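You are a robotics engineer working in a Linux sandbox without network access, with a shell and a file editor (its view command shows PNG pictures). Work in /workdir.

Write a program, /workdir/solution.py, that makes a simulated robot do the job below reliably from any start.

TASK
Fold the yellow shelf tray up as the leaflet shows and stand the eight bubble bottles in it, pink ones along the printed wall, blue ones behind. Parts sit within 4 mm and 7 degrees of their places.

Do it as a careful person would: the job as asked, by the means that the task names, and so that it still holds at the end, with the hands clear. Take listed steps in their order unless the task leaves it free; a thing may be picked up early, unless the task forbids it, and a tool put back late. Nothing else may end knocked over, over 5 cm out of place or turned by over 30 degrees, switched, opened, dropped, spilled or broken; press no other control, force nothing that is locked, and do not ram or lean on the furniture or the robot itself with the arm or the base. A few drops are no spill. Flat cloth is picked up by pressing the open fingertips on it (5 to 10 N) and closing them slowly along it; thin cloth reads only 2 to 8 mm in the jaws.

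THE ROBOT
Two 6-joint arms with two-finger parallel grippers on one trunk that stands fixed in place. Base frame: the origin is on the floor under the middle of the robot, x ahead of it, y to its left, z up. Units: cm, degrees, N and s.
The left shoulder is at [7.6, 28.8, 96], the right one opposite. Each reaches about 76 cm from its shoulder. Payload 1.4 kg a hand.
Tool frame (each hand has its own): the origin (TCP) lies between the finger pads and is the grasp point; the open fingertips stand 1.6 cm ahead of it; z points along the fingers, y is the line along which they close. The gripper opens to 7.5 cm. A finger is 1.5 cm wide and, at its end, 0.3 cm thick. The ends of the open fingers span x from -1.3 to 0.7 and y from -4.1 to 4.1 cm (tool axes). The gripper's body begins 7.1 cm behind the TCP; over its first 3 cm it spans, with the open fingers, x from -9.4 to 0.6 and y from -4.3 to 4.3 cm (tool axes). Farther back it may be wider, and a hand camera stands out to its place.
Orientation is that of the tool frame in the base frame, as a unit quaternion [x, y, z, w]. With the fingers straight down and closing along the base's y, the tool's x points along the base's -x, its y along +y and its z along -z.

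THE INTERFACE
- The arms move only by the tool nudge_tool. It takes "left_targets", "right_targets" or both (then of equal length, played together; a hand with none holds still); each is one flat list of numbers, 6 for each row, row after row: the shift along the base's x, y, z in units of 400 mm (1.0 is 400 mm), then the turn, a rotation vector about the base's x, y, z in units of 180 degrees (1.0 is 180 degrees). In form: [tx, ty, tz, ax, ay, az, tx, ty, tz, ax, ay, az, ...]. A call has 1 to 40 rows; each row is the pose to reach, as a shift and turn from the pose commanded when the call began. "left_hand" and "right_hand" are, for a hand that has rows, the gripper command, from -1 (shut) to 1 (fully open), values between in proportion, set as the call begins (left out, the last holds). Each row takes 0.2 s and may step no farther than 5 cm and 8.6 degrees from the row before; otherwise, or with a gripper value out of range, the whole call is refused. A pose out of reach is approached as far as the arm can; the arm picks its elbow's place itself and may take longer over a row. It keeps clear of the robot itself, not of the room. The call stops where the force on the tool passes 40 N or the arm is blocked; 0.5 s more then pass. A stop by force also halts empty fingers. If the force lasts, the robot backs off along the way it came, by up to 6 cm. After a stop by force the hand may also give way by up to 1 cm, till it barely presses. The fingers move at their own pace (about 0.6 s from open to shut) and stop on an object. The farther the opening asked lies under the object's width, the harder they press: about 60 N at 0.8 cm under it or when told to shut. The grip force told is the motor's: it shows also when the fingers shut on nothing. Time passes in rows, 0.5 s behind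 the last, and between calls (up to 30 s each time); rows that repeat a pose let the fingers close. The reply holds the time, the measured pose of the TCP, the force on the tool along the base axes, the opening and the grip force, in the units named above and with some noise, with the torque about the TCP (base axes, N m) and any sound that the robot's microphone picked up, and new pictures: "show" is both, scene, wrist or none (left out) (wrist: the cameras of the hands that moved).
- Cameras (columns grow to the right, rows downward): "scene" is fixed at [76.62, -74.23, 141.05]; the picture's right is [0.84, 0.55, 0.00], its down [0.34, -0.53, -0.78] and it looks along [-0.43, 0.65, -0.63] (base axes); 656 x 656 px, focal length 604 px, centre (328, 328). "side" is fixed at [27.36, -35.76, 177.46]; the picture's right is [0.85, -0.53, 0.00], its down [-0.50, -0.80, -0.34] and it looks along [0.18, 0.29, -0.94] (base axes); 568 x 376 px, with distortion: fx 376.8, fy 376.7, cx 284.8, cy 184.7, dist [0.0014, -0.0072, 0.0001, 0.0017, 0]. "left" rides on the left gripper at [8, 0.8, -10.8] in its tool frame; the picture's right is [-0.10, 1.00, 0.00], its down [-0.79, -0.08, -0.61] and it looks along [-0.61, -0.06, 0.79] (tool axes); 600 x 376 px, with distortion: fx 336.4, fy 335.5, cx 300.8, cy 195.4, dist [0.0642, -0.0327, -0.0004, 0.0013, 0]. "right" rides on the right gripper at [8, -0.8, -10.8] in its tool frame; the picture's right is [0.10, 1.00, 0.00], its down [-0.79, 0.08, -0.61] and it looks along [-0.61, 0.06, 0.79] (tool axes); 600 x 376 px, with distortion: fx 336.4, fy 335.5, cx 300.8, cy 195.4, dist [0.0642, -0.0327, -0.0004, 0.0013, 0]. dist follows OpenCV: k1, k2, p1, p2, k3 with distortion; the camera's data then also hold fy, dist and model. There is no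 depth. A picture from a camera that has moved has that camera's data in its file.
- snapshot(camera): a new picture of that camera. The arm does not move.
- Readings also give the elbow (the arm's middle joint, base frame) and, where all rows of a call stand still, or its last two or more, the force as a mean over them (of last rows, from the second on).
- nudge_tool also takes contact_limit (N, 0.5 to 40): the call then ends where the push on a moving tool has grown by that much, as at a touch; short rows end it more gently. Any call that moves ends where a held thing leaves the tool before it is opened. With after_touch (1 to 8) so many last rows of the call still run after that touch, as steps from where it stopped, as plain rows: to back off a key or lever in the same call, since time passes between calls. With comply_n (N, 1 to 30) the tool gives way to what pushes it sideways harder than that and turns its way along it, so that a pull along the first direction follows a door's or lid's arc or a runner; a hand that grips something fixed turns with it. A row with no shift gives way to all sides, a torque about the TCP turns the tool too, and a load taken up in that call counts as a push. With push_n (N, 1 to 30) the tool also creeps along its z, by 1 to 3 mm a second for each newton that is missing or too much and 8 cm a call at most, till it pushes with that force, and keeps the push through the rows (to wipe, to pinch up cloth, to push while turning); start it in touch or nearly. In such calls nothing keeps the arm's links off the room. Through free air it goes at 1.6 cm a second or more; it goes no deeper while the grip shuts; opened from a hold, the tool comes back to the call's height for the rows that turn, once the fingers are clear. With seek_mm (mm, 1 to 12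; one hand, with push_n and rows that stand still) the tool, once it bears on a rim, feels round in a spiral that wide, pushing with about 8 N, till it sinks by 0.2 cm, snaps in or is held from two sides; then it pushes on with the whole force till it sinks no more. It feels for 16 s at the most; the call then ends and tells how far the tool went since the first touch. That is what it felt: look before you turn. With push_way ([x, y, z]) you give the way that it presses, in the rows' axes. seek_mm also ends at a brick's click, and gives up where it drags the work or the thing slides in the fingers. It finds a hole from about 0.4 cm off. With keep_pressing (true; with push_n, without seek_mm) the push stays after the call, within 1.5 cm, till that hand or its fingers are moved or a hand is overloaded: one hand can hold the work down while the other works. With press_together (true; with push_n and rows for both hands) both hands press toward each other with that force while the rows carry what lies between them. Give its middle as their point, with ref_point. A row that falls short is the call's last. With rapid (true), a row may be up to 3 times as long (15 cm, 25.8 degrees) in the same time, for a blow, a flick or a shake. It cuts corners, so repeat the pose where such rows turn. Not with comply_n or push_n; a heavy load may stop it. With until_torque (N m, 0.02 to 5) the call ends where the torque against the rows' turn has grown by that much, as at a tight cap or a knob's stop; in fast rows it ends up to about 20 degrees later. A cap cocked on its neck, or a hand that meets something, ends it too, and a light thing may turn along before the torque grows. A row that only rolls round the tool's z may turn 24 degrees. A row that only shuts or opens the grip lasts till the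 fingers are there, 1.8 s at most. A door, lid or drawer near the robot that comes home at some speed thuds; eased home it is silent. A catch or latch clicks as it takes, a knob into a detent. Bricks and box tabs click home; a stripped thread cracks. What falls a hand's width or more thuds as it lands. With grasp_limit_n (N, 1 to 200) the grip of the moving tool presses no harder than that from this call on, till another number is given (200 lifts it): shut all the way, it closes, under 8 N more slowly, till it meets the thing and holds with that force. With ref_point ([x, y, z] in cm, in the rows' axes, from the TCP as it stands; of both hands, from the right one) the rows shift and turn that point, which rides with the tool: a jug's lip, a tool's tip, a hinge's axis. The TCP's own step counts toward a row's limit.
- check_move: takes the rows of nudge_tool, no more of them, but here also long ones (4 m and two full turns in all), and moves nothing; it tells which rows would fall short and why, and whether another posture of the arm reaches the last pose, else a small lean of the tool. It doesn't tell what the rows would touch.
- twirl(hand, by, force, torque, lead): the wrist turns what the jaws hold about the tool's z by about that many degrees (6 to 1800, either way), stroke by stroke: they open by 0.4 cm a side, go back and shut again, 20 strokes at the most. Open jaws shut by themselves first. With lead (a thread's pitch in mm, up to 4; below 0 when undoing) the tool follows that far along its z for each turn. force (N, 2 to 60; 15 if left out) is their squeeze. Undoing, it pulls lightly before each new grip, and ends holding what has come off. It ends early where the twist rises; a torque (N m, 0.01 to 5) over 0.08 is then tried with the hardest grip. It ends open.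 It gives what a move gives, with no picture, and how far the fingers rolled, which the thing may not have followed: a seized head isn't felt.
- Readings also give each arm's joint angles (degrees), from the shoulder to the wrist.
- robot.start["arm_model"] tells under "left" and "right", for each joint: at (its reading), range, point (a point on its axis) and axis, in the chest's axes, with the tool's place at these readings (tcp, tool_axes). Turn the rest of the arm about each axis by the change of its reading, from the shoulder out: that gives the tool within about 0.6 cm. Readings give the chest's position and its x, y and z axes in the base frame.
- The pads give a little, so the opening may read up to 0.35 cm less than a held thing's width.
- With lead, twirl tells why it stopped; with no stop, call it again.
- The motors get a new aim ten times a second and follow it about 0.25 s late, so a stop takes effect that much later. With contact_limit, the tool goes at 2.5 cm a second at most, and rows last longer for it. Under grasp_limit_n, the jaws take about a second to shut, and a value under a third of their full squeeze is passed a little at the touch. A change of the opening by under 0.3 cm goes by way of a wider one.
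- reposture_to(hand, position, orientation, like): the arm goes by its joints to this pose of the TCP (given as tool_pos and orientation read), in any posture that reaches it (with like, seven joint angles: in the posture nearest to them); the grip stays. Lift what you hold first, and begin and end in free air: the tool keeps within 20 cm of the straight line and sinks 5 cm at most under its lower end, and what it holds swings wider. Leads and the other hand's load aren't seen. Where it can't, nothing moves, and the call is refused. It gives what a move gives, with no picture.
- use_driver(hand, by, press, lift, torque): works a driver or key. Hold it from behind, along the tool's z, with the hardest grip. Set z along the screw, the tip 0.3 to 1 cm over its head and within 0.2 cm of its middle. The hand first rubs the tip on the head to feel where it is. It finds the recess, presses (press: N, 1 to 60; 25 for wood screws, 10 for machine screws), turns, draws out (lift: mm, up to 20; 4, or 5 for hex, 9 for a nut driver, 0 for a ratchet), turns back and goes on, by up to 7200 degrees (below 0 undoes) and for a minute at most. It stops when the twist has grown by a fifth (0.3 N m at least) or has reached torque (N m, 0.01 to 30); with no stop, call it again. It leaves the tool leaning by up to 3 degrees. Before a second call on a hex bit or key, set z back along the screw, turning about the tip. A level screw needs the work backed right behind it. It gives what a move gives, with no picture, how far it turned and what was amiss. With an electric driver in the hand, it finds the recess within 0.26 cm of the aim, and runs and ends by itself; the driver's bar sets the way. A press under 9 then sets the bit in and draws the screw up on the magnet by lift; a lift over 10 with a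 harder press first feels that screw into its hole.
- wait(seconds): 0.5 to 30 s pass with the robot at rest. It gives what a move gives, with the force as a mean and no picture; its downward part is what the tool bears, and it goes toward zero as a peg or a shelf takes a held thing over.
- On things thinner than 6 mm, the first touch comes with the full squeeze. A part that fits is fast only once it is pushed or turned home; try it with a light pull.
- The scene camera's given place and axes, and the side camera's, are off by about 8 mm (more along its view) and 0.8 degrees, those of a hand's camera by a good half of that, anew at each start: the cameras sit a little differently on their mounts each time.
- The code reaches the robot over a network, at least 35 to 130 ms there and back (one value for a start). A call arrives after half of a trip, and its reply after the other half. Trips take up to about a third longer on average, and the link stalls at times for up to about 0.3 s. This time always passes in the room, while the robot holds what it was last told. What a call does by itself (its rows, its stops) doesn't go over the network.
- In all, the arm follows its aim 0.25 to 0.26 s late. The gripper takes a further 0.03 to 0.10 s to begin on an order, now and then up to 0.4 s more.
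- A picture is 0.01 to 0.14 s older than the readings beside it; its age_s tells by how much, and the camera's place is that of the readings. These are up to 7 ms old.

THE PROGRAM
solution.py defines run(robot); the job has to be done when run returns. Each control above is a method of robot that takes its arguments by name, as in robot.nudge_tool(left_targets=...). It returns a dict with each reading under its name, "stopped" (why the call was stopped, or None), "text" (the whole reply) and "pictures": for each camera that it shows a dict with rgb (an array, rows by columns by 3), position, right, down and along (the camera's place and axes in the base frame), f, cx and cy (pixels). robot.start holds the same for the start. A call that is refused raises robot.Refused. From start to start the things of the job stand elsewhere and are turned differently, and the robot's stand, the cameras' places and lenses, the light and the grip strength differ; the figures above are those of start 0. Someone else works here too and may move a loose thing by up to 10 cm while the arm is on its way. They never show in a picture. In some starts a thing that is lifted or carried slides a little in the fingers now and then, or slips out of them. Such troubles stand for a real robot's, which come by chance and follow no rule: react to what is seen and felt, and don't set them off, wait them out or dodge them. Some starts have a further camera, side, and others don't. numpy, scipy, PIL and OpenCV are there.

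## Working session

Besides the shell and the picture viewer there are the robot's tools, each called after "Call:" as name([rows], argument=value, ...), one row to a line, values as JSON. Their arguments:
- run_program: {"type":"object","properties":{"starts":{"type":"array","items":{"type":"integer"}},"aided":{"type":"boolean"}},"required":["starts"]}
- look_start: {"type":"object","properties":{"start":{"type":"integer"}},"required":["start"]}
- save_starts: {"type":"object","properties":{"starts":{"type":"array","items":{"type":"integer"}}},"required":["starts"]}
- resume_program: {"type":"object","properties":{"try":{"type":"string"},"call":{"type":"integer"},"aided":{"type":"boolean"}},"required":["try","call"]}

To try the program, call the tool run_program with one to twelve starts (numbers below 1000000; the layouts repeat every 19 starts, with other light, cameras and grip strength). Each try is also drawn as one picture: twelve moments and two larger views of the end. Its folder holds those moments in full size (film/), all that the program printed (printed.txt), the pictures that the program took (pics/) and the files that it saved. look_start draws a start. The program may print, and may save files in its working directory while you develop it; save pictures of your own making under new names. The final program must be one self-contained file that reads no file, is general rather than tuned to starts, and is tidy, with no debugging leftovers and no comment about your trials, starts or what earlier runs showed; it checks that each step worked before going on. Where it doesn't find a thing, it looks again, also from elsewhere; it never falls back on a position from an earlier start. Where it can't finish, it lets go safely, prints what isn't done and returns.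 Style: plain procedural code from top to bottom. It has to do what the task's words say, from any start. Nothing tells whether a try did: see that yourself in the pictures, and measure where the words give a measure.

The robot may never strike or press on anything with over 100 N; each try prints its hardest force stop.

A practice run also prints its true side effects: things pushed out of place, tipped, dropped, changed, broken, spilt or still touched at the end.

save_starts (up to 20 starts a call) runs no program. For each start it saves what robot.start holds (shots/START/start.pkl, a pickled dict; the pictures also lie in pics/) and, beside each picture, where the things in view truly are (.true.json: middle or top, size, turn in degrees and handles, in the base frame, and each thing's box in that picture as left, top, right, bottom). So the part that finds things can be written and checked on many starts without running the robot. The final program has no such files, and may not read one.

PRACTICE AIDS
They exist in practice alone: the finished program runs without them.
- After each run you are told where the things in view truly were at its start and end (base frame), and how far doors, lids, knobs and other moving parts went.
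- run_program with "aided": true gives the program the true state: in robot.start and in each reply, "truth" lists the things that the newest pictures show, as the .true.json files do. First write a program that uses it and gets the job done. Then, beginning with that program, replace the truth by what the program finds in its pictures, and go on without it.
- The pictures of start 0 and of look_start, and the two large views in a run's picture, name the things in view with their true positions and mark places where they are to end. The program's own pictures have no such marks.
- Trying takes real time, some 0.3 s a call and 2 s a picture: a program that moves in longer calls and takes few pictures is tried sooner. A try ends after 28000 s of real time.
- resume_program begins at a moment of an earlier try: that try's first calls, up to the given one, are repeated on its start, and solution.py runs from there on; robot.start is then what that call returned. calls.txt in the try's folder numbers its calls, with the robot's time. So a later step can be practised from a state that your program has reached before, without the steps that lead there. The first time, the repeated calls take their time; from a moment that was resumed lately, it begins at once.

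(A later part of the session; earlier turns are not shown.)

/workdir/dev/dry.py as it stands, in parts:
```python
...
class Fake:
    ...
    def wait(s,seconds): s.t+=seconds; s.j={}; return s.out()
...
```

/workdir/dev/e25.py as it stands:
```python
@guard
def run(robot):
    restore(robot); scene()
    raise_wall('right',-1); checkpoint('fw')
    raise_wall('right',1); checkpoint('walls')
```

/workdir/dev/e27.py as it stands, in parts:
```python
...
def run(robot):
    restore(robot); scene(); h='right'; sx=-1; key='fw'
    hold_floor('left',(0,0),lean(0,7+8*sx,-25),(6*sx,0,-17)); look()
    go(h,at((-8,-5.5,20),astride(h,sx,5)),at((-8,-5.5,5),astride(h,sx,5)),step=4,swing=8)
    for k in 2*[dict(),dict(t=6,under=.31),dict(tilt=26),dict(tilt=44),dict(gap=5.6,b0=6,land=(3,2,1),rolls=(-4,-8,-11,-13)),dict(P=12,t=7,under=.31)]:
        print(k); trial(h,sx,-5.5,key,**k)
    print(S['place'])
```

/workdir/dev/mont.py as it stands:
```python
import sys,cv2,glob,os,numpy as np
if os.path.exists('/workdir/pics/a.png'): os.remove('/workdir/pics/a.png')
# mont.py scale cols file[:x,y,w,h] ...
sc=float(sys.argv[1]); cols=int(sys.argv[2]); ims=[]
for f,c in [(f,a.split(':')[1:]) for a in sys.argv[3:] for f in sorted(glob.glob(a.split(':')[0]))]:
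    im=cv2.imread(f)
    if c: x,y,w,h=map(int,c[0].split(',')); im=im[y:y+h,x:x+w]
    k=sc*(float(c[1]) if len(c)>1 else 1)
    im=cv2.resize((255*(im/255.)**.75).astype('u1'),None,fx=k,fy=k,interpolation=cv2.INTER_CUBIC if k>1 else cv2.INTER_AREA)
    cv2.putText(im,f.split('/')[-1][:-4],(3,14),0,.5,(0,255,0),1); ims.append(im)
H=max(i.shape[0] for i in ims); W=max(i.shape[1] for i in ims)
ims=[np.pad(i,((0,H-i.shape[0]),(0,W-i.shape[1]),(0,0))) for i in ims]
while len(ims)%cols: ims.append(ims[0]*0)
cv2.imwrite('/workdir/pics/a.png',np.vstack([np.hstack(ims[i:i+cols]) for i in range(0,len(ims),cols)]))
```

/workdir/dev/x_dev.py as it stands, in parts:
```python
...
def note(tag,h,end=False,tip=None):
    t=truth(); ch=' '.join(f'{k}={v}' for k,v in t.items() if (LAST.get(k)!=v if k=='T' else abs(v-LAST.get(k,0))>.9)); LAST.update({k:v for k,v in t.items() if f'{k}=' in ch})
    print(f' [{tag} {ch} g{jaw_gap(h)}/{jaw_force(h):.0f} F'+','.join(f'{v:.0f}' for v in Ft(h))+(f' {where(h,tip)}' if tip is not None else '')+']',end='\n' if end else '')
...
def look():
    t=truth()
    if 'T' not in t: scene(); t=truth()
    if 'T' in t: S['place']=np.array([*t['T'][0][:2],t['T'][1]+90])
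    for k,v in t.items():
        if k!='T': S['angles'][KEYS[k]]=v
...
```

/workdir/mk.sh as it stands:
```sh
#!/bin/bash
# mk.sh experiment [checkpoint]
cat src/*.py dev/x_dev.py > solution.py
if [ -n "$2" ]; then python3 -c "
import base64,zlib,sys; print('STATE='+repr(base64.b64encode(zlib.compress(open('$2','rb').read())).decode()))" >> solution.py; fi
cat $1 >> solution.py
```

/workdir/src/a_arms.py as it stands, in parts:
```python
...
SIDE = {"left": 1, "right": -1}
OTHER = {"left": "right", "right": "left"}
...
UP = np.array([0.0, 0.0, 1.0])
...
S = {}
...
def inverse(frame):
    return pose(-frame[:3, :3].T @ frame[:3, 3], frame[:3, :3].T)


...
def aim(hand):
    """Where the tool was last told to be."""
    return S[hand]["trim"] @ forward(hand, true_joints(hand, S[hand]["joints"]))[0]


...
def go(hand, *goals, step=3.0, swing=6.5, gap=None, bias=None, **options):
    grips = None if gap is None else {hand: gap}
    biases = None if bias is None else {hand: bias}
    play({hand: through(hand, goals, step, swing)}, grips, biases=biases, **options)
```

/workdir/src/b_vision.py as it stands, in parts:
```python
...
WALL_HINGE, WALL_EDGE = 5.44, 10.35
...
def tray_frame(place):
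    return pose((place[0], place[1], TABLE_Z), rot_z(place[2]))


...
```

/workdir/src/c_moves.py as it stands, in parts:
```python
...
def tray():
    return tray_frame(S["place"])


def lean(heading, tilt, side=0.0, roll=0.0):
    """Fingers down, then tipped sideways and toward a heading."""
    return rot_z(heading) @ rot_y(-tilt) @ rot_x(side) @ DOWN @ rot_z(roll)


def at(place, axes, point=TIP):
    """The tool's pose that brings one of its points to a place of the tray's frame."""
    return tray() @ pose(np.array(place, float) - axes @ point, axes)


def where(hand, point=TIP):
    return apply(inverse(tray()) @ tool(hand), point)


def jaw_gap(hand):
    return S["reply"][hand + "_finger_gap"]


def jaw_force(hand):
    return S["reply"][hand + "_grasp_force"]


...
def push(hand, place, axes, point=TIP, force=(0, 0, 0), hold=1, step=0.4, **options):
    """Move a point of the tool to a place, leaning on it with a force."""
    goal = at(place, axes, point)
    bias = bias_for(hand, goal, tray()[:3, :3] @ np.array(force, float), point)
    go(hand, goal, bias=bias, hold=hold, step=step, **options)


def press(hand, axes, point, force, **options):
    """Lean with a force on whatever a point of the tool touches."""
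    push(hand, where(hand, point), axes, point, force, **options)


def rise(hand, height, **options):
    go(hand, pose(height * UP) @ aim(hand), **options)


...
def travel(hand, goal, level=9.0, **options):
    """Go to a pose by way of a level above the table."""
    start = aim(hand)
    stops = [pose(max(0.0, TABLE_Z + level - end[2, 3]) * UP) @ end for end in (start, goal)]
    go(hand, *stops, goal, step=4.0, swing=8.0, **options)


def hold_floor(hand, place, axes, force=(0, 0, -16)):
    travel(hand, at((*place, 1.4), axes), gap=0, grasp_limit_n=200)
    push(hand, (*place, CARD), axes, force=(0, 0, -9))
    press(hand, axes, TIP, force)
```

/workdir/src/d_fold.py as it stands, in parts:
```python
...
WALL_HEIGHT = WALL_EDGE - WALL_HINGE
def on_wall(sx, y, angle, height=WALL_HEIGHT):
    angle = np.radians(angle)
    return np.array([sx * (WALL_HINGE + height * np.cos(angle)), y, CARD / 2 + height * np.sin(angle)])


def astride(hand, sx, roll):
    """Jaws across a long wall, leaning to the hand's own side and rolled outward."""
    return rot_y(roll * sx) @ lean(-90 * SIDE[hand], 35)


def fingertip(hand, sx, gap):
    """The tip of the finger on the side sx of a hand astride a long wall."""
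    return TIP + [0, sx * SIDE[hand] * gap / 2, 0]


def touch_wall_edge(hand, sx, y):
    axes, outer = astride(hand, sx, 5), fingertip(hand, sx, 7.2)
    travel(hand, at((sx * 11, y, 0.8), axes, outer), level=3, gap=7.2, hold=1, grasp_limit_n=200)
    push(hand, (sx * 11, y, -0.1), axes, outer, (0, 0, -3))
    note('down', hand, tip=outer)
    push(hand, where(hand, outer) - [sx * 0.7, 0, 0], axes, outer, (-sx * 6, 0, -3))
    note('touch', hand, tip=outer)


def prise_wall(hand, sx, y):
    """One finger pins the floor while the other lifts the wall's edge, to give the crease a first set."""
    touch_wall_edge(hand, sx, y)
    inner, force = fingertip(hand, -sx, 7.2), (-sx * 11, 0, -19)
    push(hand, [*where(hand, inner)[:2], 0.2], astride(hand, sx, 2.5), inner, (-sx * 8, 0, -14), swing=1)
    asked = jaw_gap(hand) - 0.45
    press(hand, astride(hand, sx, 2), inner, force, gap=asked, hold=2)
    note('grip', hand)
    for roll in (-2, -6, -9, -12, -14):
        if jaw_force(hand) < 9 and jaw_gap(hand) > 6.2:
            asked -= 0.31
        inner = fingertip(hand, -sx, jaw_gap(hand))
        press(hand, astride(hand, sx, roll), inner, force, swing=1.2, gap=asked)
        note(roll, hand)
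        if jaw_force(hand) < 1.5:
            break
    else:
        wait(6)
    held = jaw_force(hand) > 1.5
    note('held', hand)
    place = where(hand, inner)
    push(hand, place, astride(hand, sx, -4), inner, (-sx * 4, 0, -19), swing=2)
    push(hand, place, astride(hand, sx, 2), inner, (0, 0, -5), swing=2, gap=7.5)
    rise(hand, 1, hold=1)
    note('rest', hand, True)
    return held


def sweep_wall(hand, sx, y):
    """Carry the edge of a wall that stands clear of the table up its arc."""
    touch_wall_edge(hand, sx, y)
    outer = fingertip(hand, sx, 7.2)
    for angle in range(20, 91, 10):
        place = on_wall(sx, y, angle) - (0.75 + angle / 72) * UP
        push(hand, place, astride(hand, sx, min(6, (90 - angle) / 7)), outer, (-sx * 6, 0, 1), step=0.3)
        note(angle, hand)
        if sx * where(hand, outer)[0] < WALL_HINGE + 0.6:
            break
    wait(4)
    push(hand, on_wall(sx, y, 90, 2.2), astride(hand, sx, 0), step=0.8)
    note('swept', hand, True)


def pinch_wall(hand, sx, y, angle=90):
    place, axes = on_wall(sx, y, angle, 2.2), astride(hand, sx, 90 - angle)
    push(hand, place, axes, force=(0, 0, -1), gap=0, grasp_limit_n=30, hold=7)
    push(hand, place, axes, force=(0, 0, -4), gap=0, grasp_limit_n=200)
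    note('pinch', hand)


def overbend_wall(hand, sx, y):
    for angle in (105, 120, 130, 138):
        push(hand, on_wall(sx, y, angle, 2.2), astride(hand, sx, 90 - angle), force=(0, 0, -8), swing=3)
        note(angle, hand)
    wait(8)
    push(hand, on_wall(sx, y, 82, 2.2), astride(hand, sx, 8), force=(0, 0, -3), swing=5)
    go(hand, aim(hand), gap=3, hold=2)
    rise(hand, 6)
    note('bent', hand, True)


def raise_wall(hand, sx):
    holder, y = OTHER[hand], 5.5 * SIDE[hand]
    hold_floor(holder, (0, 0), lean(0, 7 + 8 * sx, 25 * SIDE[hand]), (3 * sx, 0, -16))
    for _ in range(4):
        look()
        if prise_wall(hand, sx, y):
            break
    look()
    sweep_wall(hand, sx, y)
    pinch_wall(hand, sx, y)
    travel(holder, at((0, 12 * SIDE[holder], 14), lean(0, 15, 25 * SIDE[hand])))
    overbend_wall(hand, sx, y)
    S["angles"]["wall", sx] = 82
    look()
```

Call:
resume_program(try="005_start12", call=19, aided=true)

```text
start 12: the program ran to its end; ended at 41 s after 5 calls; force stops 1, the hardest at 40 N; side effects: shelf tray is still touched; tray bottle blue is still touched; picture: runs/056_start12/film.png
truly, at the start (base frame, cm): yellow shelf tray middle [41.3, 5.9, 74.1], turned -96.0 degrees; small bubble bottle middle [30.9, 36.8, 79.9], turned -14.0 degrees; small bubble bottle middle [32.9, -22.4, 79.9], turned -9.0 degrees; small bubble bottle middle [32.3, 43.9, 79.9], turned 5.0 degrees; small bubble bottle middle [36.4, -37.4, 79.9], turned 78.0 degrees; small bubble bottle middle [43.8, -26.0, 79.9], turned 88.0 degrees; small bubble bottle middle [38.5, 32.4, 79.9], turned 24.0 degrees; small bubble bottle middle [57.7, -31.5, 79.9], turned -5.0 degrees; small bubble bottle middle [56.7, 45.2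, 79.9], turned 160.0 degrees; yellow shelf tray left front ear middle [35.0, 19.3, 74.1], turned to -0.0 degrees (shut 90.0, open 0.0); yellow shelf tray right front ear middle [32.2, -5.7, 74.1], turned to 0.0 degrees (shut 90.0, open 0.0); yellow shelf tray right inner wall middle [39.2, -12.5, 74.1], turned to -0.0 degrees (shut 90.0, open 0.0); yellow shelf tray right wall top middle [39.5, -9.8, 74.1], turned to -0.0 degrees (shut 90.0, open 0.0); yellow shelf tray left outer wall middle [42.8, 18.9, 74.1], turned to 0.0 degrees (shut 90.0, open 0.0); yellow shelf tray left wall top middle [43.1, 21.6, 74.1], turned to -0.0 degrees (shut 90.0, open 0.0); yellow shelf tray right outer wall middle [39.8, -7.0, 74.1], turned to 0.0 degrees (shut 90.0, open 0.0)
truly, at the end (base frame, cm): yellow shelf tray middle [41.3, 5.9, 74.1], turned -96.0 degrees; small bubble bottle middle [30.9, 36.8, 79.9], turned -14.0 degrees; small bubble bottle middle [33.0, -22.5, 79.9], turned -9.0 degrees; small bubble bottle middle [32.3, 43.9, 79.9], turned 5.0 degrees; small bubble bottle middle [36.4, -37.4, 79.9], turned 78.0 degrees; small bubble bottle middle [43.8, -26.0, 79.9], turned 88.0 degrees; small bubble bottle middle [38.5, 32.4, 79.9], turned 24.0 degrees; small bubble bottle middle [57.7, -31.5, 79.9], turned -5.0 degrees; small bubble bottle middle [56.7, 45.2, 79.9], turned 160.0 degrees; yellow shelf tray back wall middle [49.2, 5.0, 74.1], turned to 0.0 degrees (shut 90.0, open 0.0); yellow shelf tray front wall middle [33.4, 6.8, 74.1], turned to 0.0 degrees (shut 90.0, open 0.0); yellow shelf tray left outer wall middle [42.8, 18.9, 74.2], turned to 0.0 degrees (shut 90.0, open 0.0); yellow shelf tray left back ear middle [50.4, 17.5, 74.2], turned to 0.0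 degrees (shut 90.0, open 0.0); yellow shelf tray left front ear middle [35.0, 19.3, 74.2], turned to 0.0 degrees (shut 90.0, open 0.0); yellow shelf tray right outer wall middle [39.8, -7.0, 74.2], turned to 0.0 degrees (shut 90.0, open 0.0); yellow shelf tray left wall top middle [43.1, 21.6, 74.2], turned to -0.0 degrees (shut 90.0, open 0.0)
truly, parts that move: yellow shelf tray left front ear turns from 90 (shut) to 0 (open) degrees: -0 at the start, -0 to -0 on the way, 0 at the end; yellow shelf tray right front ear turns from 90 (shut) to 0 (open) degrees: 0 at the start, 0 to 0 on the way, 0 at the end; yellow shelf tray right inner wall turns from 90 (shut) to 0 (open) degrees: -0 at the start, -0 to -0 on the way, -0 at the end; yellow shelf tray right wall top turns from 90 (shut) to 0 (open) degrees: -0 at the start, -0 to -0 on the way, -0 at the end; yellow shelf tray left outer wall turns from 90 (shut) to 0 (open) degrees: 0 at the start, 0 to 0 on the way, 0 at the end; yellow shelf tray left wall top turns from 90 (shut) to 0 (open) degrees: -0 at the start, -0 to -0 on the way, -0 at the end; yellow shelf tray right outer wall turns from 90 (shut) to 0 (open) degrees: 0 at the start, 0 to 0 on the way, 0 at the end; yellow shelf tray left inner wall turns from 90 (shut) to 0 (open) degrees: -0 at the start, -0 to -0 on the way, -0 at the end
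{}

  STOP call 24 stopped in row 9 (right hand): the force on the tool passed its limit at 40 N (the readings are from after the stop); the commanded pose is now the measured one
TROUBLE stopped in row 9 (right hand): the force on the tool passed its limit at 40 N (the readings are from after the stop); the commanded pose is now the measured one
```

```bash
cd /workdir; sed -i "s/^    for k in 2\*/    go(h,at((-8,-5.5,20),astride(h,sx,5)),at((-8,-5.5,5),astride(h,sx,5)),step=4,swing=8)\n    for k in 2*/" dev/e27.py; ./mk.sh dev/e27.py runs/005_start12/ck_survey.pkl; tail -9 solution.py | cut -c1-150
```

```text
    push(h,where(h,I),R(b),I,(0,0,-12),gap=7.5); rise(h,1,hold=1); look(); print(out)
@guard
def run(robot):
    restore(robot); scene(); h='right'; sx=-1; key='fw'
    hold_floor('left',(0,0),lean(0,7+8*sx,-25),(6*sx,0,-17)); look()
    go(h,at((-8,-5.5,20),astride(h,sx,5)),at((-8,-5.5,5),astride(h,sx,5)),step=4,swing=8)
    for k in 2*[dict(),dict(t=6,under=.31),dict(tilt=26),dict(tilt=44),dict(gap=5.6,b0=6,land=(3,2,1),rolls=(-4,-8,-11,-13)),dict(P=12,t=7,under=.31)]
        print(k); trial(h,sx,-5.5,key,**k)
    print(S['place'])
```

Call:
resume_program(try="005_start12", call=19, aided=true)

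```text
start 12: the program ran to its end; ended at 241 s after 147 calls; force stops 0; side effects: shelf tray is still touched; picture: runs/057_start12/film.png
truly, at the start (base frame, cm): yellow shelf tray middle [41.3, 5.9, 74.1], turned -96.0 degrees; small bubble bottle middle [30.9, 36.8, 79.9], turned -14.0 degrees; small bubble bottle middle [32.9, -22.4, 79.9], turned -9.0 degrees; small bubble bottle middle [32.3, 43.9, 79.9], turned 5.0 degrees; small bubble bottle middle [36.4, -37.4, 79.9], turned 78.0 degrees; small bubble bottle middle [43.8, -26.0, 79.9], turned 88.0 degrees; small bubble bottle middle [38.5, 32.4, 79.9], turned 24.0 degrees; small bubble bottle middle [57.7, -31.5, 79.9], turned -5.0 degrees; small bubble bottle middle [56.7, 45.2, 79.9], turned 160.0 degrees; yellow shelf tray left front ear middle [35.0, 19.3, 74.1], turned to -0.0 degrees (shut 90.0, open 0.0); yellow shelf tray right front ear middle [32.2, -5.7, 74.1], turned to 0.0 degrees (shut 90.0, open 0.0); yellow shelf tray right inner wall middle [39.2, -12.5, 74.1], turned to -0.0 degrees (shut 90.0, open 0.0); yellow shelf tray right wall top middle [39.5, -9.8, 74.1], turned to -0.0 degrees (shut 90.0, open 0.0); yellow shelf tray left outer wall middle [42.8, 18.9, 74.1], turned to 0.0 degrees (shut 90.0, open 0.0); yellow shelf tray left wall top middle [43.1, 21.6, 74.1], turned to -0.0 degrees (shut 90.0, open 0.0); yellow shelf tray right outer wall middle [39.8, -7.0, 74.1], turned to 0.0 degrees (shut 90.0, open 0.0)
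truly, at the end (base frame, cm): yellow shelf tray middle [41.6, 6.0, 74.1], turned -92.0 degrees; small bubble bottle middle [30.9, 36.8, 79.9], turned -14.0 degrees; small bubble bottle middle [32.9, -22.4, 79.9], turned -9.0 degrees; small bubble bottle middle [32.3, 43.9, 79.9], turned 5.0 degrees; small bubble bottle middle [36.4, -37.4, 79.9], turned 78.0 degrees; small bubble bottle middle [43.8, -26.0, 79.9], turned 88.0 degrees; small bubble bottle middle [38.5, 32.4, 79.9], turned 24.0 degrees; small bubble bottle middle [57.7, -31.5, 79.9], turned -5.0 degrees; small bubble bottle middle [56.7, 45.2, 79.9], turned 160.0 degrees; yellow shelf tray right front ear middle [33.5, -6.3, 74.3], turned to 0.0 degrees (shut 90.0, open 0.0); yellow shelf tray back wall middle [49.6, 5.8, 74.2], turned to 0.1 degrees (shut 90.0, open 0.0); yellow shelf tray front wall middle [33.7, 6.3, 74.3], turned to 4.7 degrees (shut 90.0, open 0.0); yellow shelf tray right outer wall middle [41.2, -7.0, 74.2], turned to 0.1 degrees (shut 90.0, open 0.0); yellow shelf tray right wall top middle [41.2, -9.8, 74.2], turned to -0.0 degrees (shut 90.0, open 0.0); yellow shelf tray left outer wall middle [42.0, 19.0, 74.2], turned to 0.8 degrees (shut 90.0, open 0.0); yellow shelf tray right inner wall middle [41.1, -12.5, 74.2], turned to -0.0 degrees (shut 90.0, open 0.0)
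truly, parts that move: yellow shelf tray left front ear turns from 90 (shut) to 0 (open) degrees: -0 at the start, -0 to -0 on the way, 0 at the end; yellow shelf tray right front ear turns from 90 (shut) to 0 (open) degrees: 0 at the start, 0 to 0 on the way, 0 at the end; yellow shelf tray right inner wall turns from 90 (shut) to 0 (open) degrees: -0 at the start, -0 to -0 on the way, -0 at the end; yellow shelf tray right wall top turns from 90 (shut) to 0 (open) degrees: -0 at the start, -0 to -0 on the way, -0 at the end; yellow shelf tray left outer wall turns from 90 (shut) to 0 (open) degrees: 0 at the start, 0 to 0.8 on the way, 0.8 at the end; yellow shelf tray left wall top turns from 90 (shut) to 0 (open) degrees: -0 at the start, -0 to -0 on the way, -0 at the end; yellow shelf tray right outer wall turns from 90 (shut) to 0 (open) degrees: 0 at the start, 0 to 0.1 on the way, 0.1 at the end; yellow shelf tray left inner wall turns from 90 (shut) to 0 (open) degrees: -0 at the start, -0 to -0 on the way, -0 at the end
{}
0.0 X-11.03 z-0.19 | L:0.0/h-1.5/y1/1 P:0.1/h-2.2/y1/0 G:2.2/h-1.9/y0/12 -3:6.0/h-1.6/y0/12 -6:10.8/h-1.2/y-0/10 -8:13.0/h-1.5/y-0/9 -10:15.3/h-1.8/y-1/8
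{'t': 6, 'under': 0.31}
0.0 X-10.96 z-0.20 | L:0.0/h-1.4/y1/0 P:0.0/h-2.8/y0/0 G:1.1/h-2.9/y0/5 -3:5.6/h-2.9/y0/4 -6:10.4/h-2.5/y0/3 -8:0.3/h-13.0/y0/0
{'tilt': 26}
0.4 X-10.47 z-0.15 | L:0.2/h-0.7/y2/2 P:0.5/h-1.2/y2/2 G:2.1/h-1.1/y2/8 -3:5.9/h-0.9/y1/7 -6:9.3/h-1.6/y1/6 -8:0.9/h-5.6/y-1/0
{'tilt': 44}
0.9 X-10.48 z-0.26 | L:0.8/h-1.5/y0/2 P:1.5/h-2.2/y0/0 G:3.3/h-2.2/y-0/13 -3:6.9/h-2.0/y-1/13 -6:10.8/h-2.0/y-1/12 -8:13.6/h-1.8/y-2/10 -10:16.1/h-2.3/y-2/9
{'gap': 5.6, 'b0': 6, 'land': (3, 2, 1), 'rolls': (-4, -8, -11, -13)}
0.4 X-10.30 z-0.18 | L:0.2/h-1.0/y-0/2 P:0.5/h-1.5/y-0/2 G:1.7/h-1.3/y-1/14 -4:6.9/h-1.4/y-1/13 -8:10.6/h-1.4/y-1/12 -11:13.9/h-1.7/y-2/11 -13:15.6/h-2.2/y-2/10
{'P': 12, 't': 7, 'under': 0.31}
1.0 X-10.44 z-0.21 | L:0.9/h-0.9/y2/1 P:2.5/h-0.5/y1/0 G:3.3/h-0.3/y0/7 -3:7.3/h-0.3/y0/6 -6:11.3/h-0.3/y1/5 -8:13.6/h-0.9/y-0/4 -10:1.5/h-11.8/y-1/0
{}
1.5 X-10.37 z-0.21 | L:1.4/h-0.3/y1/1 P:2.3/h-0.8/y2/1 G:3.4/h-0.7/y2/15 -3:7.6/h-0.5/y2/14 -6:11.3/h-0.5/y2/12 -8:14.7/h-0.6/y1/12 -10:16.9/h-0.5/y1/10
{'t': 6, 'under': 0.31}
2.0 X-10.45 z-0.15 | L:1.7/h0.3/y0/0 P:2.6/h-0.1/y-1/0 G:4.0/h-0.2/y-0/10 -3:8.4/h0.1/y-0/8 -6:12.7/h0.1/y-1/6 -8:15.7/h0.1/y-1/6 -10:17.2/h-0.9/y-1/5
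{'tilt': 26}
2.3 X-10.37 z-0.19 | L:2.2/h0.7/y2/2 P:2.8/h0.0/y2/2 G:4.3/h0.3/y2/13 -3:8.2/h0.3/y2/12 -6:12.3/h0.2/y2/10 -8:14.7/h0.2/y2/10 -10:17.4/h0.1/y1/8
{'tilt': 44}
2.8 X-10.49 z-0.25 | L:2.8/h0.3/y1/2 P:3.8/h-0.2/y1/0 G:5.7/h-0.4/y1/12 -3:9.6/h-0.3/y0/12 -6:13.0/h-0.2/y0/11 -8:16.3/h0.1/y0/9 -10:18.6/h-0.1/y0/8
{'gap': 5.6, 'b0': 6, 'land': (3, 2, 1), 'rolls': (-4, -8, -11, -13)}
3.3 X-10.42 z-0.22 | L:3.3/h0.9/y2/2 P:3.4/h0.3/y2/3 G:4.6/h0.5/y2/12 -4:10.1/h1.0/y2/11 -8:14.0/h1.0/y1/10 -11:17.5/h0.9/y1/9 -13:19.5/h0.6/y1/9
{'P': 12, 't': 7, 'under': 0.31}
4.4 X-10.34 z-0.19 | L:4.3/h2.2/y1/0 P:5.9/h2.5/y-0/0 G:6.9/h2.7/y-0/8 -3:10.7/h2.7/y-1/7 -6:15.0/h3.0/y-1/6 -8:17.4/h2.1/y-1/4 -10:18.3/h0.9/y-1/4
[41.6  6.  -2. ]
```

```bash
cd /workdir; python3 - <<'E'
s=open('src/d_fold.py').read()
a=s.index("def prise_wall"); b=s.index("def sweep_wall")
s=s[:a]+'''def prise_wall(hand, sx, y, rolls, back):
    """One finger pins the floor while the other lifts the wall's edge, to give the crease a first set."""
    touch_wall_edge(hand, sx, y)
    inner, force = fingertip(hand, -sx, 7.2), (-sx * 10, 0, -19)
    push(hand, [*where(hand, inner)[:2], 0.2], astride(hand, sx, 2), inner, (-sx * 7, 0, -13), swing=1)
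    asked = jaw_gap(hand)
    for roll in (1, 0, *rolls):
        if jaw_force(hand) < 11 and jaw_gap(hand) > 5.6:
            asked -= 0.32
        inner = fingertip(hand, -sx, jaw_gap(hand))
        press(hand, astride(hand, sx, roll), inner, force, swing=1.2, gap=asked)
        note(roll, hand)
        if roll < -1 and jaw_force(hand) < 2:
            break
    else:
        wait(8)
    held = jaw_force(hand) > 2
    note('held', hand)
    place = where(hand, inner)
    push(hand, place, astride(hand, sx, back), inner, (-sx * 5, 0, -19), swing=1.5)
    push(hand, place, astride(hand, sx, 1), inner, (0, 0, -5), swing=2, gap=7.5)
    rise(hand, 1, hold=1)
    note('rest', hand, True)
    return held


'''+s[b:]
a=s.index("def pinch_wall")
s=s[:a]+'''def pinch_wall(hand, sx, y, angle=90):
    place, axes = on_wall(sx, y, angle, 2.2), astride(hand, sx, 90 - angle)
    for gap in (4.5, 2, 0):
        push(hand, place, axes, force=(0, 0, -1), gap=gap, grasp_limit_n=200)
    note('pinch', hand)


def slide_tray(hand, place):
    """Bring the tray that the hand holds to another place."""
    goal = tray_frame(place) @ inverse(tray()) @ aim(hand)
    go(hand, goal, step=1.2, swing=3, hold=1)
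    S["place"] = np.array(place, float)


def overbend_wall(hand, sx, y):
    for angle in (90, 105, 120, 130, 138):
        push(hand, on_wall(sx, y, angle, 2.2), astride(hand, sx, 90 - angle), force=(0, 0, -8), swing=3)
        note(angle, hand)
    wait(8)
    push(hand, on_wall(sx, y, 82, 2.2), astride(hand, sx, 8), force=(0, 0, -3), swing=5)
    go(hand, aim(hand), gap=3, hold=2)
    rise(hand, 6)
    note('bent', hand, True)


def raise_wall(hand, sx, place=None):
    holder, y = OTHER[hand], 5.5 * SIDE[hand]
    hold_floor(holder, (0, 0), lean(0, 7 + 8 * sx, 25 * SIDE[hand]), (5 * sx, 0, -17))
    travel(hand, at((sx * 8, y, 6), astride(hand, sx, 5)), level=18 if where(hand)[2] > 15 else 8)
    stage = 0
    for _ in range(8):
        look()
        stage = stage + 1 if prise_wall(hand, sx, y, *[((-3, -6, -8), -1), ((-4, -7, -10, -13), -3)][stage]) else 0
        if stage == 2:
            break
    look()
    sweep_wall(hand, sx, y)
    pinch_wall(hand, sx, y)
    travel(holder, at((0, 12 * SIDE[holder], 14), lean(0, 15, 25 * SIDE[hand])))
    if place is not None:
        slide_tray(hand, place)
    overbend_wall(hand, sx, y)
    S["angles"]["wall", sx] = 82
    look()
'''
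open('src/d_fold.py','w').write(s)
E
sed -i "s/raise_wall('right',-1);/raise_wall('right',-1,(38,5,-8));/" dev/e25.py
./mk.sh dev/e25.py runs/005_start12/ck_survey.pkl; python3 dev/dry.py
```

```text
dry ok 222 s
```

Call:
resume_program(try="005_start12", call=19, aided=true)

```text
start 12: the program ran to its end; ended at 104 s after 39 calls; force stops 1, the hardest at 40 N; side effects: shelf tray is still touched; picture: runs/058_start12/film.png
truly, at the start (base frame, cm): yellow shelf tray middle [41.3, 5.9, 74.1], turned -96.0 degrees; small bubble bottle middle [30.9, 36.8, 79.9], turned -14.0 degrees; small bubble bottle middle [32.9, -22.4, 79.9], turned -9.0 degrees; small bubble bottle middle [32.3, 43.9, 79.9], turned 5.0 degrees; small bubble bottle middle [36.4, -37.4, 79.9], turned 78.0 degrees; small bubble bottle middle [43.8, -26.0, 79.9], turned 88.0 degrees; small bubble bottle middle [38.5, 32.4, 79.9], turned 24.0 degrees; small bubble bottle middle [57.7, -31.5, 79.9], turned -5.0 degrees; small bubble bottle middle [56.7, 45.2, 79.9], turned 160.0 degrees; yellow shelf tray left front ear middle [35.0, 19.3, 74.1], turned to -0.0 degrees (shut 90.0, open 0.0); yellow shelf tray right front ear middle [32.2, -5.7, 74.1], turned to 0.0 degrees (shut 90.0, open 0.0); yellow shelf tray right inner wall middle [39.2, -12.5, 74.1], turned to -0.0 degrees (shut 90.0, open 0.0); yellow shelf tray right wall top middle [39.5, -9.8, 74.1], turned to -0.0 degrees (shut 90.0, open 0.0); yellow shelf tray left outer wall middle [42.8, 18.9, 74.1], turned to 0.0 degrees (shut 90.0, open 0.0); yellow shelf tray left wall top middle [43.1, 21.6, 74.1], turned to -0.0 degrees (shut 90.0, open 0.0); yellow shelf tray right outer wall middle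 [39.8, -7.0, 74.1], turned to 0.0 degrees (shut 90.0, open 0.0)
truly, at the end (base frame, cm): yellow shelf tray middle [42.0, 6.1, 74.1], turned -92.0 degrees; small bubble bottle middle [30.9, 36.8, 79.9], turned -14.0 degrees; small bubble bottle middle [32.9, -22.4, 79.9], turned -9.0 degrees; small bubble bottle middle [32.3, 43.9, 79.9], turned 5.0 degrees; small bubble bottle middle [36.4, -37.4, 79.9], turned 78.0 degrees; small bubble bottle middle [43.8, -26.0, 79.9], turned 88.0 degrees; small bubble bottle middle [38.5, 32.4, 79.9], turned 24.0 degrees; small bubble bottle middle [57.7, -31.5, 79.9], turned -5.0 degrees; small bubble bottle middle [56.7, 45.2, 79.9], turned 160.0 degrees; yellow shelf tray right front ear middle [33.9, -6.2, 74.4], turned to 0.0 degrees (shut 90.0, open 0.0); yellow shelf tray back wall middle [49.9, 5.8, 74.2], turned to 0.6 degrees (shut 90.0, open 0.0); yellow shelf tray front wall middle [34.1, 6.3, 74.5], turned to 7.1 degrees (shut 90.0, open 0.0); yellow shelf tray right outer wall middle [41.6, -6.9, 74.2], turned to 0.7 degrees (shut 90.0, open 0.0); yellow shelf tray right wall top middle [41.5, -9.7, 74.2], turned to -0.1 degrees (shut 90.0, open 0.0); yellow shelf tray left outer wall middle [42.5, 19.1, 74.2], turned to 0.7 degrees (shut 90.0, open 0.0); yellow shelf tray right inner wall middle [41.4, -12.4, 74.2], turned to -0.0 degrees (shut 90.0, open 0.0)
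truly, parts that move: yellow shelf tray left front ear turns from 90 (shut) to 0 (open) degrees: -0 at the start, -0 to -0 on the way, 0 at the end; yellow shelf tray right front ear turns from 90 (shut) to 0 (open) degrees: 0 at the start, 0 to 0 on the way, 0 at the end; yellow shelf tray right inner wall turns from 90 (shut) to 0 (open) degrees: -0 at the start, -0 to -0 on the way, -0 at the end; yellow shelf tray right wall top turns from 90 (shut) to 0 (open) degrees: -0 at the start, -0.1 to -0 on the way, -0.1 at the end; yellow shelf tray left outer wall turns from 90 (shut) to 0 (open) degrees: 0 at the start, 0 to 0.9 on the way, 0.7 at the end; yellow shelf tray left wall top turns from 90 (shut) to 0 (open) degrees: -0 at the start, -0 to -0 on the way, -0 at the end; yellow shelf tray right outer wall turns from 90 (shut) to 0 (open) degrees: 0 at the start, 0 to 0.7 on the way, 0.7 at the end; yellow shelf tray left inner wall turns from 90 (shut) to 0 (open) degrees: -0 at the start, -0 to -0 on the way, -0 at the end
 [down T=([41.3, 5.9, 74.1], -96.0, 0) g7.22/0 F-2,-4,9 [-11.45  -6.07  -0.17]] [touch  g7.25/2 F-5,-1,7 [-10.9   -6.34  -0.19]] [1  g6.92/0 F-10,3,12] [0 fw=2.4 g6.85/12 F-11,4,13] [-3 fw=6.4 g6.81/11 F-13,2,18] [-6 fw=10.3 g6.81/10 F-13,1,18] [-8 fw=13.2 g6.55/14 F-15,2,19] [held  g6.51/14 F-13,1,18] [rest fw=0.8 g7.47/0 F0,0,-2]
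 [down  g7.18/0 F-2,-3,10 [-11.38  -6.04  -0.17]] [touch  g7.22/3 F-7,-1,8 [-10.99  -6.29  -0.23]] [1  g6.92/1 F-10,4,11] [0 fw=2.9 g6.81/11 F-11,3,14] [-4 fw=7.9 g6.81/10 F-14,2,16] [-7 fw=11.8 g6.51/13 F-14,2,18] [-10 fw=14.8 g6.47/12 F-13,1,18] [-13 T=([41.4, 5.9, 74.1], -96.0, 0) fw=19.0 g6.44/9 F-14,-0,20] [held  g6.44/10 F-14,2,20] [rest fw=6.5 g7.47/0 F0,1,-2]
 [down T=([41.4, 6.0, 74.1], -96.0, 0) g7.18/0 F0,-2,8 [-11.34  -6.    -0.15]] [touch  g7.22/2 F-4,0,5 [-10.48  -6.28  -0.2 ]] [20 fw=11.2 g7.22/3 F-7,-3,-3] [30 fw=17.0 g7.22/4 F-8,-2,-4] [40 T=([41.6, 6.0, 74.1], -94.0, 0) fw=21.3 g7.22/3 F-7,-1,-5]
  STOP call 58 stopped in row 4 (left hand): the force on the tool passed its limit at 40 N (the readings are from after the stop); the commanded pose is now the measured one
TROUBLE stopped in row 4 (left hand): the force on the tool passed its limit at 40 N (the readings are from after the stop); the commanded pose is now the measured one
```

```bash
cd /workdir; ls runs/058_start12/film runs/058_start12; tail -5 runs/058_start12/calls.txt | cut -c1-300; python3 dev/mont.py 1 2 "runs/058_start12/film/1[12]*.png"
```

```text
runs/058_start12:
calls.txt
film
film.png
pics
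printed.txt
solution.py

runs/058_start12/film:
00_29s.png
01_32s.png
02_38s.png
03_44s.png
04_50s.png
05_63s.png
06_74s.png
07_79s.png
08_89s.png
09_96s.png
10_101s.png
11_104s.png
54 98.2 s nudge_tool
55 100.0 s nudge_tool
56 101.4 s nudge_tool
57 102.7 s nudge_tool
58 104.0 s nudge_tool
```

```bash
cd /workdir; python3 dev/mont.py 1 2 "runs/058_start12/film/1[01]*.png"
```

```text
(no output)
```

View /workdir/pics/a.png

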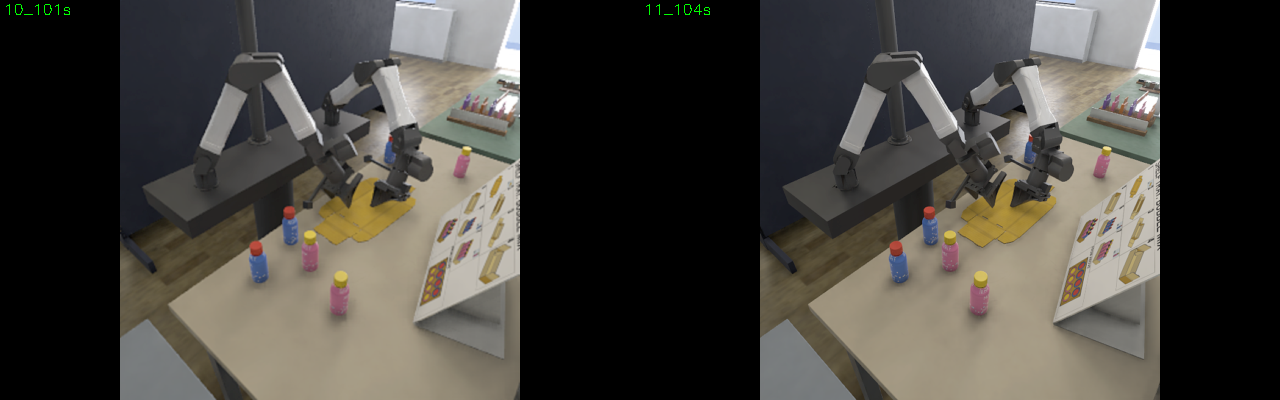

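```bash
cd /workdir; python3 - <<'E'
s=open('src/d_fold.py').read()
a=s.index("def touch_wall_edge"); b=s.index("def pinch_wall")
s=s[:a]+'''def touch_wall_edge(hand, sx, y, roll):
    axes, outer = astride(hand, sx, roll), fingertip(hand, sx, 7.2)
    travel(hand, at((sx * 11, y, 0.8), axes, outer), level=2.5, gap=7.2, hold=1, grasp_limit_n=200)
    push(hand, (sx * 11, y, -0.1), axes, outer, (0, 0, -3))
    for force in (5, 7):
        push(hand, where(hand, outer) - [sx * 0.7, 0, 0], axes, outer, (-sx * force, 0, -2))
        note('touch', hand, tip=outer)
        if sx * where(hand, outer)[0] < WALL_EDGE + 0.25:
            break


def prise_wall(hand, sx, y):
    """One finger pins the floor while the other lifts the wall's edge, to give the crease a first set."""
    touch_wall_edge(hand, sx, y, 5)
    inner, force = fingertip(hand, -sx, 7.2), (-sx * 10, 0, -19)
    push(hand, [*where(hand, inner)[:2], 0.2], astride(hand, sx, 2), inner, (-sx * 7, 0, -13), swing=1)
    asked, held = jaw_gap(hand), True
    for roll in (1, 0, -3, -6, -8, -10, -12, -15, -18, -21, -24):
        if jaw_force(hand) < 11.5 + roll / 5 and jaw_gap(hand) > 5.4:
            asked -= 0.32
        inner = fingertip(hand, -sx, jaw_gap(hand))
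        press(hand, astride(hand, sx, roll), inner, force, swing=1.2, gap=asked, hold=1 if roll > -6 else 6)
        note(roll, hand)
        if roll < -1 and jaw_force(hand) < 2:
            held = False
            break
    if held:
        wait(6)
        note('held', hand)
        press(hand, astride(hand, sx, -12), inner, (-sx * 5, 0, -15), swing=2)
    press(hand, astride(hand, sx, -5), inner, (0, 0, -5), swing=3, gap=7.5)
    rise(hand, 1, hold=1)
    note('rest', hand, True)
    return held


def sweep_wall(hand, sx, y):
    """Carry the edge of a wall that stands clear of the table up its arc."""
    touch_wall_edge(hand, sx, y, 10)
    outer, angle = fingertip(hand, sx, 7.2), 20
    for _ in range(14):
        place = on_wall(sx, y, angle + 12) - (1.6 + angle / 100) * UP
        axes = astride(hand, sx, min(10, (90 - angle) / 4))
        push(hand, place, axes, outer, (-sx * min(7, 11 - angle / 12), 0, 0), step=0.3, hold=3)
        reach = sx * where(hand, outer)[0] - WALL_HINGE + 0.15 * axes[0, 2] ** 2 - 1.5 * sx * axes[0, 2] - 0.1
        angle = max(angle + 3, np.degrees(np.arccos(np.clip(reach / WALL_HEIGHT, -1, 1))))
        note(round(angle), hand)
        if angle > 75:
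            break
    wait(4)
    push(hand, on_wall(sx, y, 90, 2.2) + [sx * 0.4, 0, 0], astride(hand, sx, 0), step=0.8)
    note('swept', hand, True)


'''+s[b:]
a=s.index("    stage = 0"); b=s.index("    look()\n    sweep_wall")
s=s[:a]+'''    for _ in range(6):
        look()
        if prise_wall(hand, sx, y):
            break
'''+s[b:]
s=s.replace("(5 * sx, 0, -17)","(4 * sx, 0, -16)").replace(" + 0.15 * axes[0, 2] ** 2","")
open('src/d_fold.py','w').write(s)
E
./mk.sh dev/e25.py runs/005_start12/ck_survey.pkl; python3 dev/dry.py
```

```text
dry ok 195 s
```

Call:
resume_program(try="005_start12", call=19, aided=true)

```text
start 12: the program ran to its end; ended at 260 s after 122 calls; force stops 0; side effects: none; picture: runs/059_start12/film.png
truly, at the start (base frame, cm): yellow shelf tray middle [41.3, 5.9, 74.1], turned -96.0 degrees; small bubble bottle middle [30.9, 36.8, 79.9], turned -14.0 degrees; small bubble bottle middle [32.9, -22.4, 79.9], turned -9.0 degrees; small bubble bottle middle [32.3, 43.9, 79.9], turned 5.0 degrees; small bubble bottle middle [36.4, -37.4, 79.9], turned 78.0 degrees; small bubble bottle middle [43.8, -26.0, 79.9], turned 88.0 degrees; small bubble bottle middle [38.5, 32.4, 79.9], turned 24.0 degrees; small bubble bottle middle [57.7, -31.5, 79.9], turned -5.0 degrees; small bubble bottle middle [56.7, 45.2, 79.9], turned 160.0 degrees; yellow shelf tray left front ear middle [35.0, 19.3, 74.1], turned to -0.0 degrees (shut 90.0, open 0.0); yellow shelf tray right front ear middle [32.2, -5.7, 74.1], turned to 0.0 degrees (shut 90.0, open 0.0); yellow shelf tray right inner wall middle [39.2, -12.5, 74.1], turned to -0.0 degrees (shut 90.0, open 0.0); yellow shelf tray right wall top middle [39.5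, -9.8, 74.1], turned to -0.0 degrees (shut 90.0, open 0.0); yellow shelf tray left outer wall middle [42.8, 18.9, 74.1], turned to 0.0 degrees (shut 90.0, open 0.0); yellow shelf tray left wall top middle [43.1, 21.6, 74.1], turned to -0.0 degrees (shut 90.0, open 0.0); yellow shelf tray right outer wall middle [39.8, -7.0, 74.1], turned to 0.0 degrees (shut 90.0, open 0.0)
truly, at the end (base frame, cm): yellow shelf tray middle [40.5, 5.3, 74.1], turned -105.0 degrees; small bubble bottle middle [30.9, 36.8, 79.9], turned -14.0 degrees; small bubble bottle middle [32.9, -22.4, 79.9], turned -9.0 degrees; small bubble bottle middle [32.3, 43.9, 79.9], turned 5.0 degrees; small bubble bottle middle [36.4, -37.4, 79.9], turned 78.0 degrees; small bubble bottle middle [43.8, -26.0, 79.9], turned 88.0 degrees; small bubble bottle middle [38.5, 32.4, 79.9], turned 24.0 degrees; small bubble bottle middle [57.7, -31.5, 79.9], turned -5.0 degrees; small bubble bottle middle [56.7, 45.2, 79.9], turned 160.0 degrees; yellow shelf tray right back ear middle [43.0, -8.3, 76.4], turned to -1.2 degrees (shut 90.0, open 0.0); yellow shelf tray back wall middle [46.1, 3.8, 76.6], turned to 82.0 degrees (shut 90.0, open 0.0); yellow shelf tray right outer wall middle [37.3, -7.3, 74.2], turned to 0.0 degrees (shut 90.0, open 0.0); yellow shelf tray right wall top middle [36.6, -10.0, 74.2], turned to 0.0 degrees (shut 90.0, open 0.0); yellow shelf tray left back ear middle [49.3, 16.0, 76.4], turned to -1.2 degrees (shut 90.0, open 0.0); yellow shelf tray right inner wall middle [35.9, -12.6, 74.2], turned to -0.1 degrees (shut 90.0, open 0.0); yellow shelf tray left front ear middle [36.5, 19.3, 75.3], turned to 0.0 degrees (shut 90.0, open 0.0)
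truly, parts that move: yellow shelf tray left front ear turns from 90 (shut) to 0 (open) degrees: -0 at the start, -0 to -0 on the way, 0 at the end; yellow shelf tray right front ear turns from 90 (shut) to 0 (open) degrees: 0 at the start, 0 to 0.1 on the way, 0 at the end; yellow shelf tray right inner wall turns from 90 (shut) to 0 (open) degrees: -0 at the start, -0.1 to -0 on the way, -0.1 at the end; yellow shelf tray right wall top turns from 90 (shut) to 0 (open) degrees: -0 at the start, -0.1 to -0 on the way, 0 at the end; yellow shelf tray left outer wall turns from 90 (shut) to 0 (open) degrees: 0 at the start, 0 to 1.1 on the way, 0.9 at the end; yellow shelf tray left wall top turns from 90 (shut) to 0 (open) degrees: -0 at the start, -0 to -0 on the way, -0 at the end; yellow shelf tray right outer wall turns from 90 (shut) to 0 (open) degrees: 0 at the start, 0 to 0.5 on the way, 0 at the end; yellow shelf tray left inner wall turns from 90 (shut) to 0 (open) degrees: -0 at the start, -0 to -0 on the way, -0 at the end
2 F-4,-0,1 [-10.06  -6.29  -0.12]] [23 fw=22.7 g7.25/4 F-9,-3,1] [26  g7.25/4 F-10,-2,-0] [29 T=([41.7, 6.0, 74.1], -94.0, 0) fw=24.9 g7.25/4 F-10,-2,-1] [32 fw=26.9 g7.25/4 F-9,-3,-1] [35 fw=28.6 g7.25/4 F-9,-3,-2] [38 T=([41.8, 6.1, 74.1], -93.0, 0) fw=30.3 g7.25/4 F-9,-2,-1] [41 fw=32.1 g7.25/4 F-9,-2,-2] [44 T=([41.9, 6.1, 74.1], -93.0, 0) fw=34.8 g7.25/5 F-10,-2,-2] [47 fw=36.2 g7.25/4 F-10,-3,-0] [50 fw=38.2 g7.25/4 F-10,-2,-0] [53 fw=39.5 g7.25/4 F-10,-2,0] [56 fw=46.3 g7.25/4 F-10,-4,3] [59 fw=52.0 g7.25/4 F-10,-4,2] [72 T=([42.0, 6.1, 74.1], -93.0, 0) fw=66.7 g7.22/3 F-7,-3,2] [swept fw=37.8 g7.18/0 F-1,-1,1]
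 [pinch T=([42.0, 6.1, 74.1], -92.0, 0) fw=30.9 g0.0/44 F-1,-0,0] [90 T=([40.7, 5.4, 74.9], -95.0, 8) g0.0/44 F0,1,0] [105 T=([40.7, 5.4, 74.1], -95.0, 0) fw=29.9 g0.0/44 F-1,-1,1] [120  g0.0/45 F-2,-1,1] [130  g0.0/44 F-2,-1,0] [138 T=([40.7, 5.5, 74.2], -95.0, 0) g0.0/44 F-1,-2,4] [bent T=([38.7, 4.8, 74.1], -101.0, 0) g3.0/0 F0,1,-1]

checkpoint fw call 88
 [touch  g7.29/2 F5,-2,5 [10.44 -5.94 -0.17]] [1  g6.92/0 F11,2,17] [0 bw=1.4 g6.85/14 F12,2,18] [-3 bw=5.4 g6.85/13 F12,2,17] [-6 T=([38.7, 4.8, 74.1], -102.0, 0) bw=9.7 g6.81/12 F13,1,17] [-8 bw=12.0 g6.81/10 F13,1,17] [-10 bw=15.3 g6.77/9 F13,0,17] [-12 T=([38.6, 4.8, 74.1], -102.0, 0) bw=17.4 g6.4/7 F13,1,17] [-15 bw=20.7 g6.18/11 F13,0,19] [-18 bw=23.5 g6.14/9 F13,0,19] [-21 bw=27.7 g6.1/7 F13,1,20] [-24 bw=31.5 g6.07/4 F13,-0,19] [held T=([38.5, 4.9, 74.1], -102.0, 0) g6.07/4 F12,-1,19] [rest bw=15.5 g7.51/0 F0,-1,-2]
 [touch  g7.22/1 F4,0,1 [10.31 -5.75 -0.16]] [26 bw=24.4 g7.25/4 F11,-1,-2] [29 bw=28.6 g7.25/4 F9,-2,-1] [33 bw=32.1 g7.25/4 F10,-1,-2] [36 bw=35.2 g7.25/4 F9,-1,-1] [39 bw=37.9 g7.25/4 F10,-2,0] [42 bw=40.5 g7.25/4 F10,-1,-1] [45 T=([38.5, 4.9, 74.1], -103.0, 0) bw=43.6 g7.25/4 F10,-1,-0] [48 bw=45.5 g7.25/4 F11,-1,2] [51 bw=49.2 g7.25/4 F11,-2,2] [56 bw=54.1 g7.25/4 F9,-1,3] [68 bw=66.2 g7.25/3 F8,0,1] [84 bw=82.4 g7.25/3 F7,1,-1] [swept bw=46.2 g7.22/0 F-2,-1,1]
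 [pinch T=([38.7, 4.9, 74.1], -103.0, 0) bw=88.8 g0.22/58 F0,-3,12] [90 T=([38.7, 4.9, 74.2], -103.0, 0) g0.22/58 F-1,-2,20] [105 T=([38.9, 5.1, 74.2], -103.0, 0) bw=103.8 g0.18/58 F-4,-7,25] [120 T=([39.3, 5.3, 74.1], -104.0, 0) bw=120.1 g0.18/58 F-6,-5,19] [130 T=([39.5, 5.4, 74.1], -104.0, 0) bw=130.5 g0.18/58 F-7,-2,17] [138 T=([39.6, 5.4, 74.1], -104.0, 0) rbe=-3.3 bw=138.2 g0.18/58 F-3,0,14] [bent T=([40.5, 5.3, 74.1], -105.0, 0) rbe=-1.2 bw=82.0 lbe=-1.2 g3.0/0 F-0,-0,-1]

checkpoint walls call 141
```

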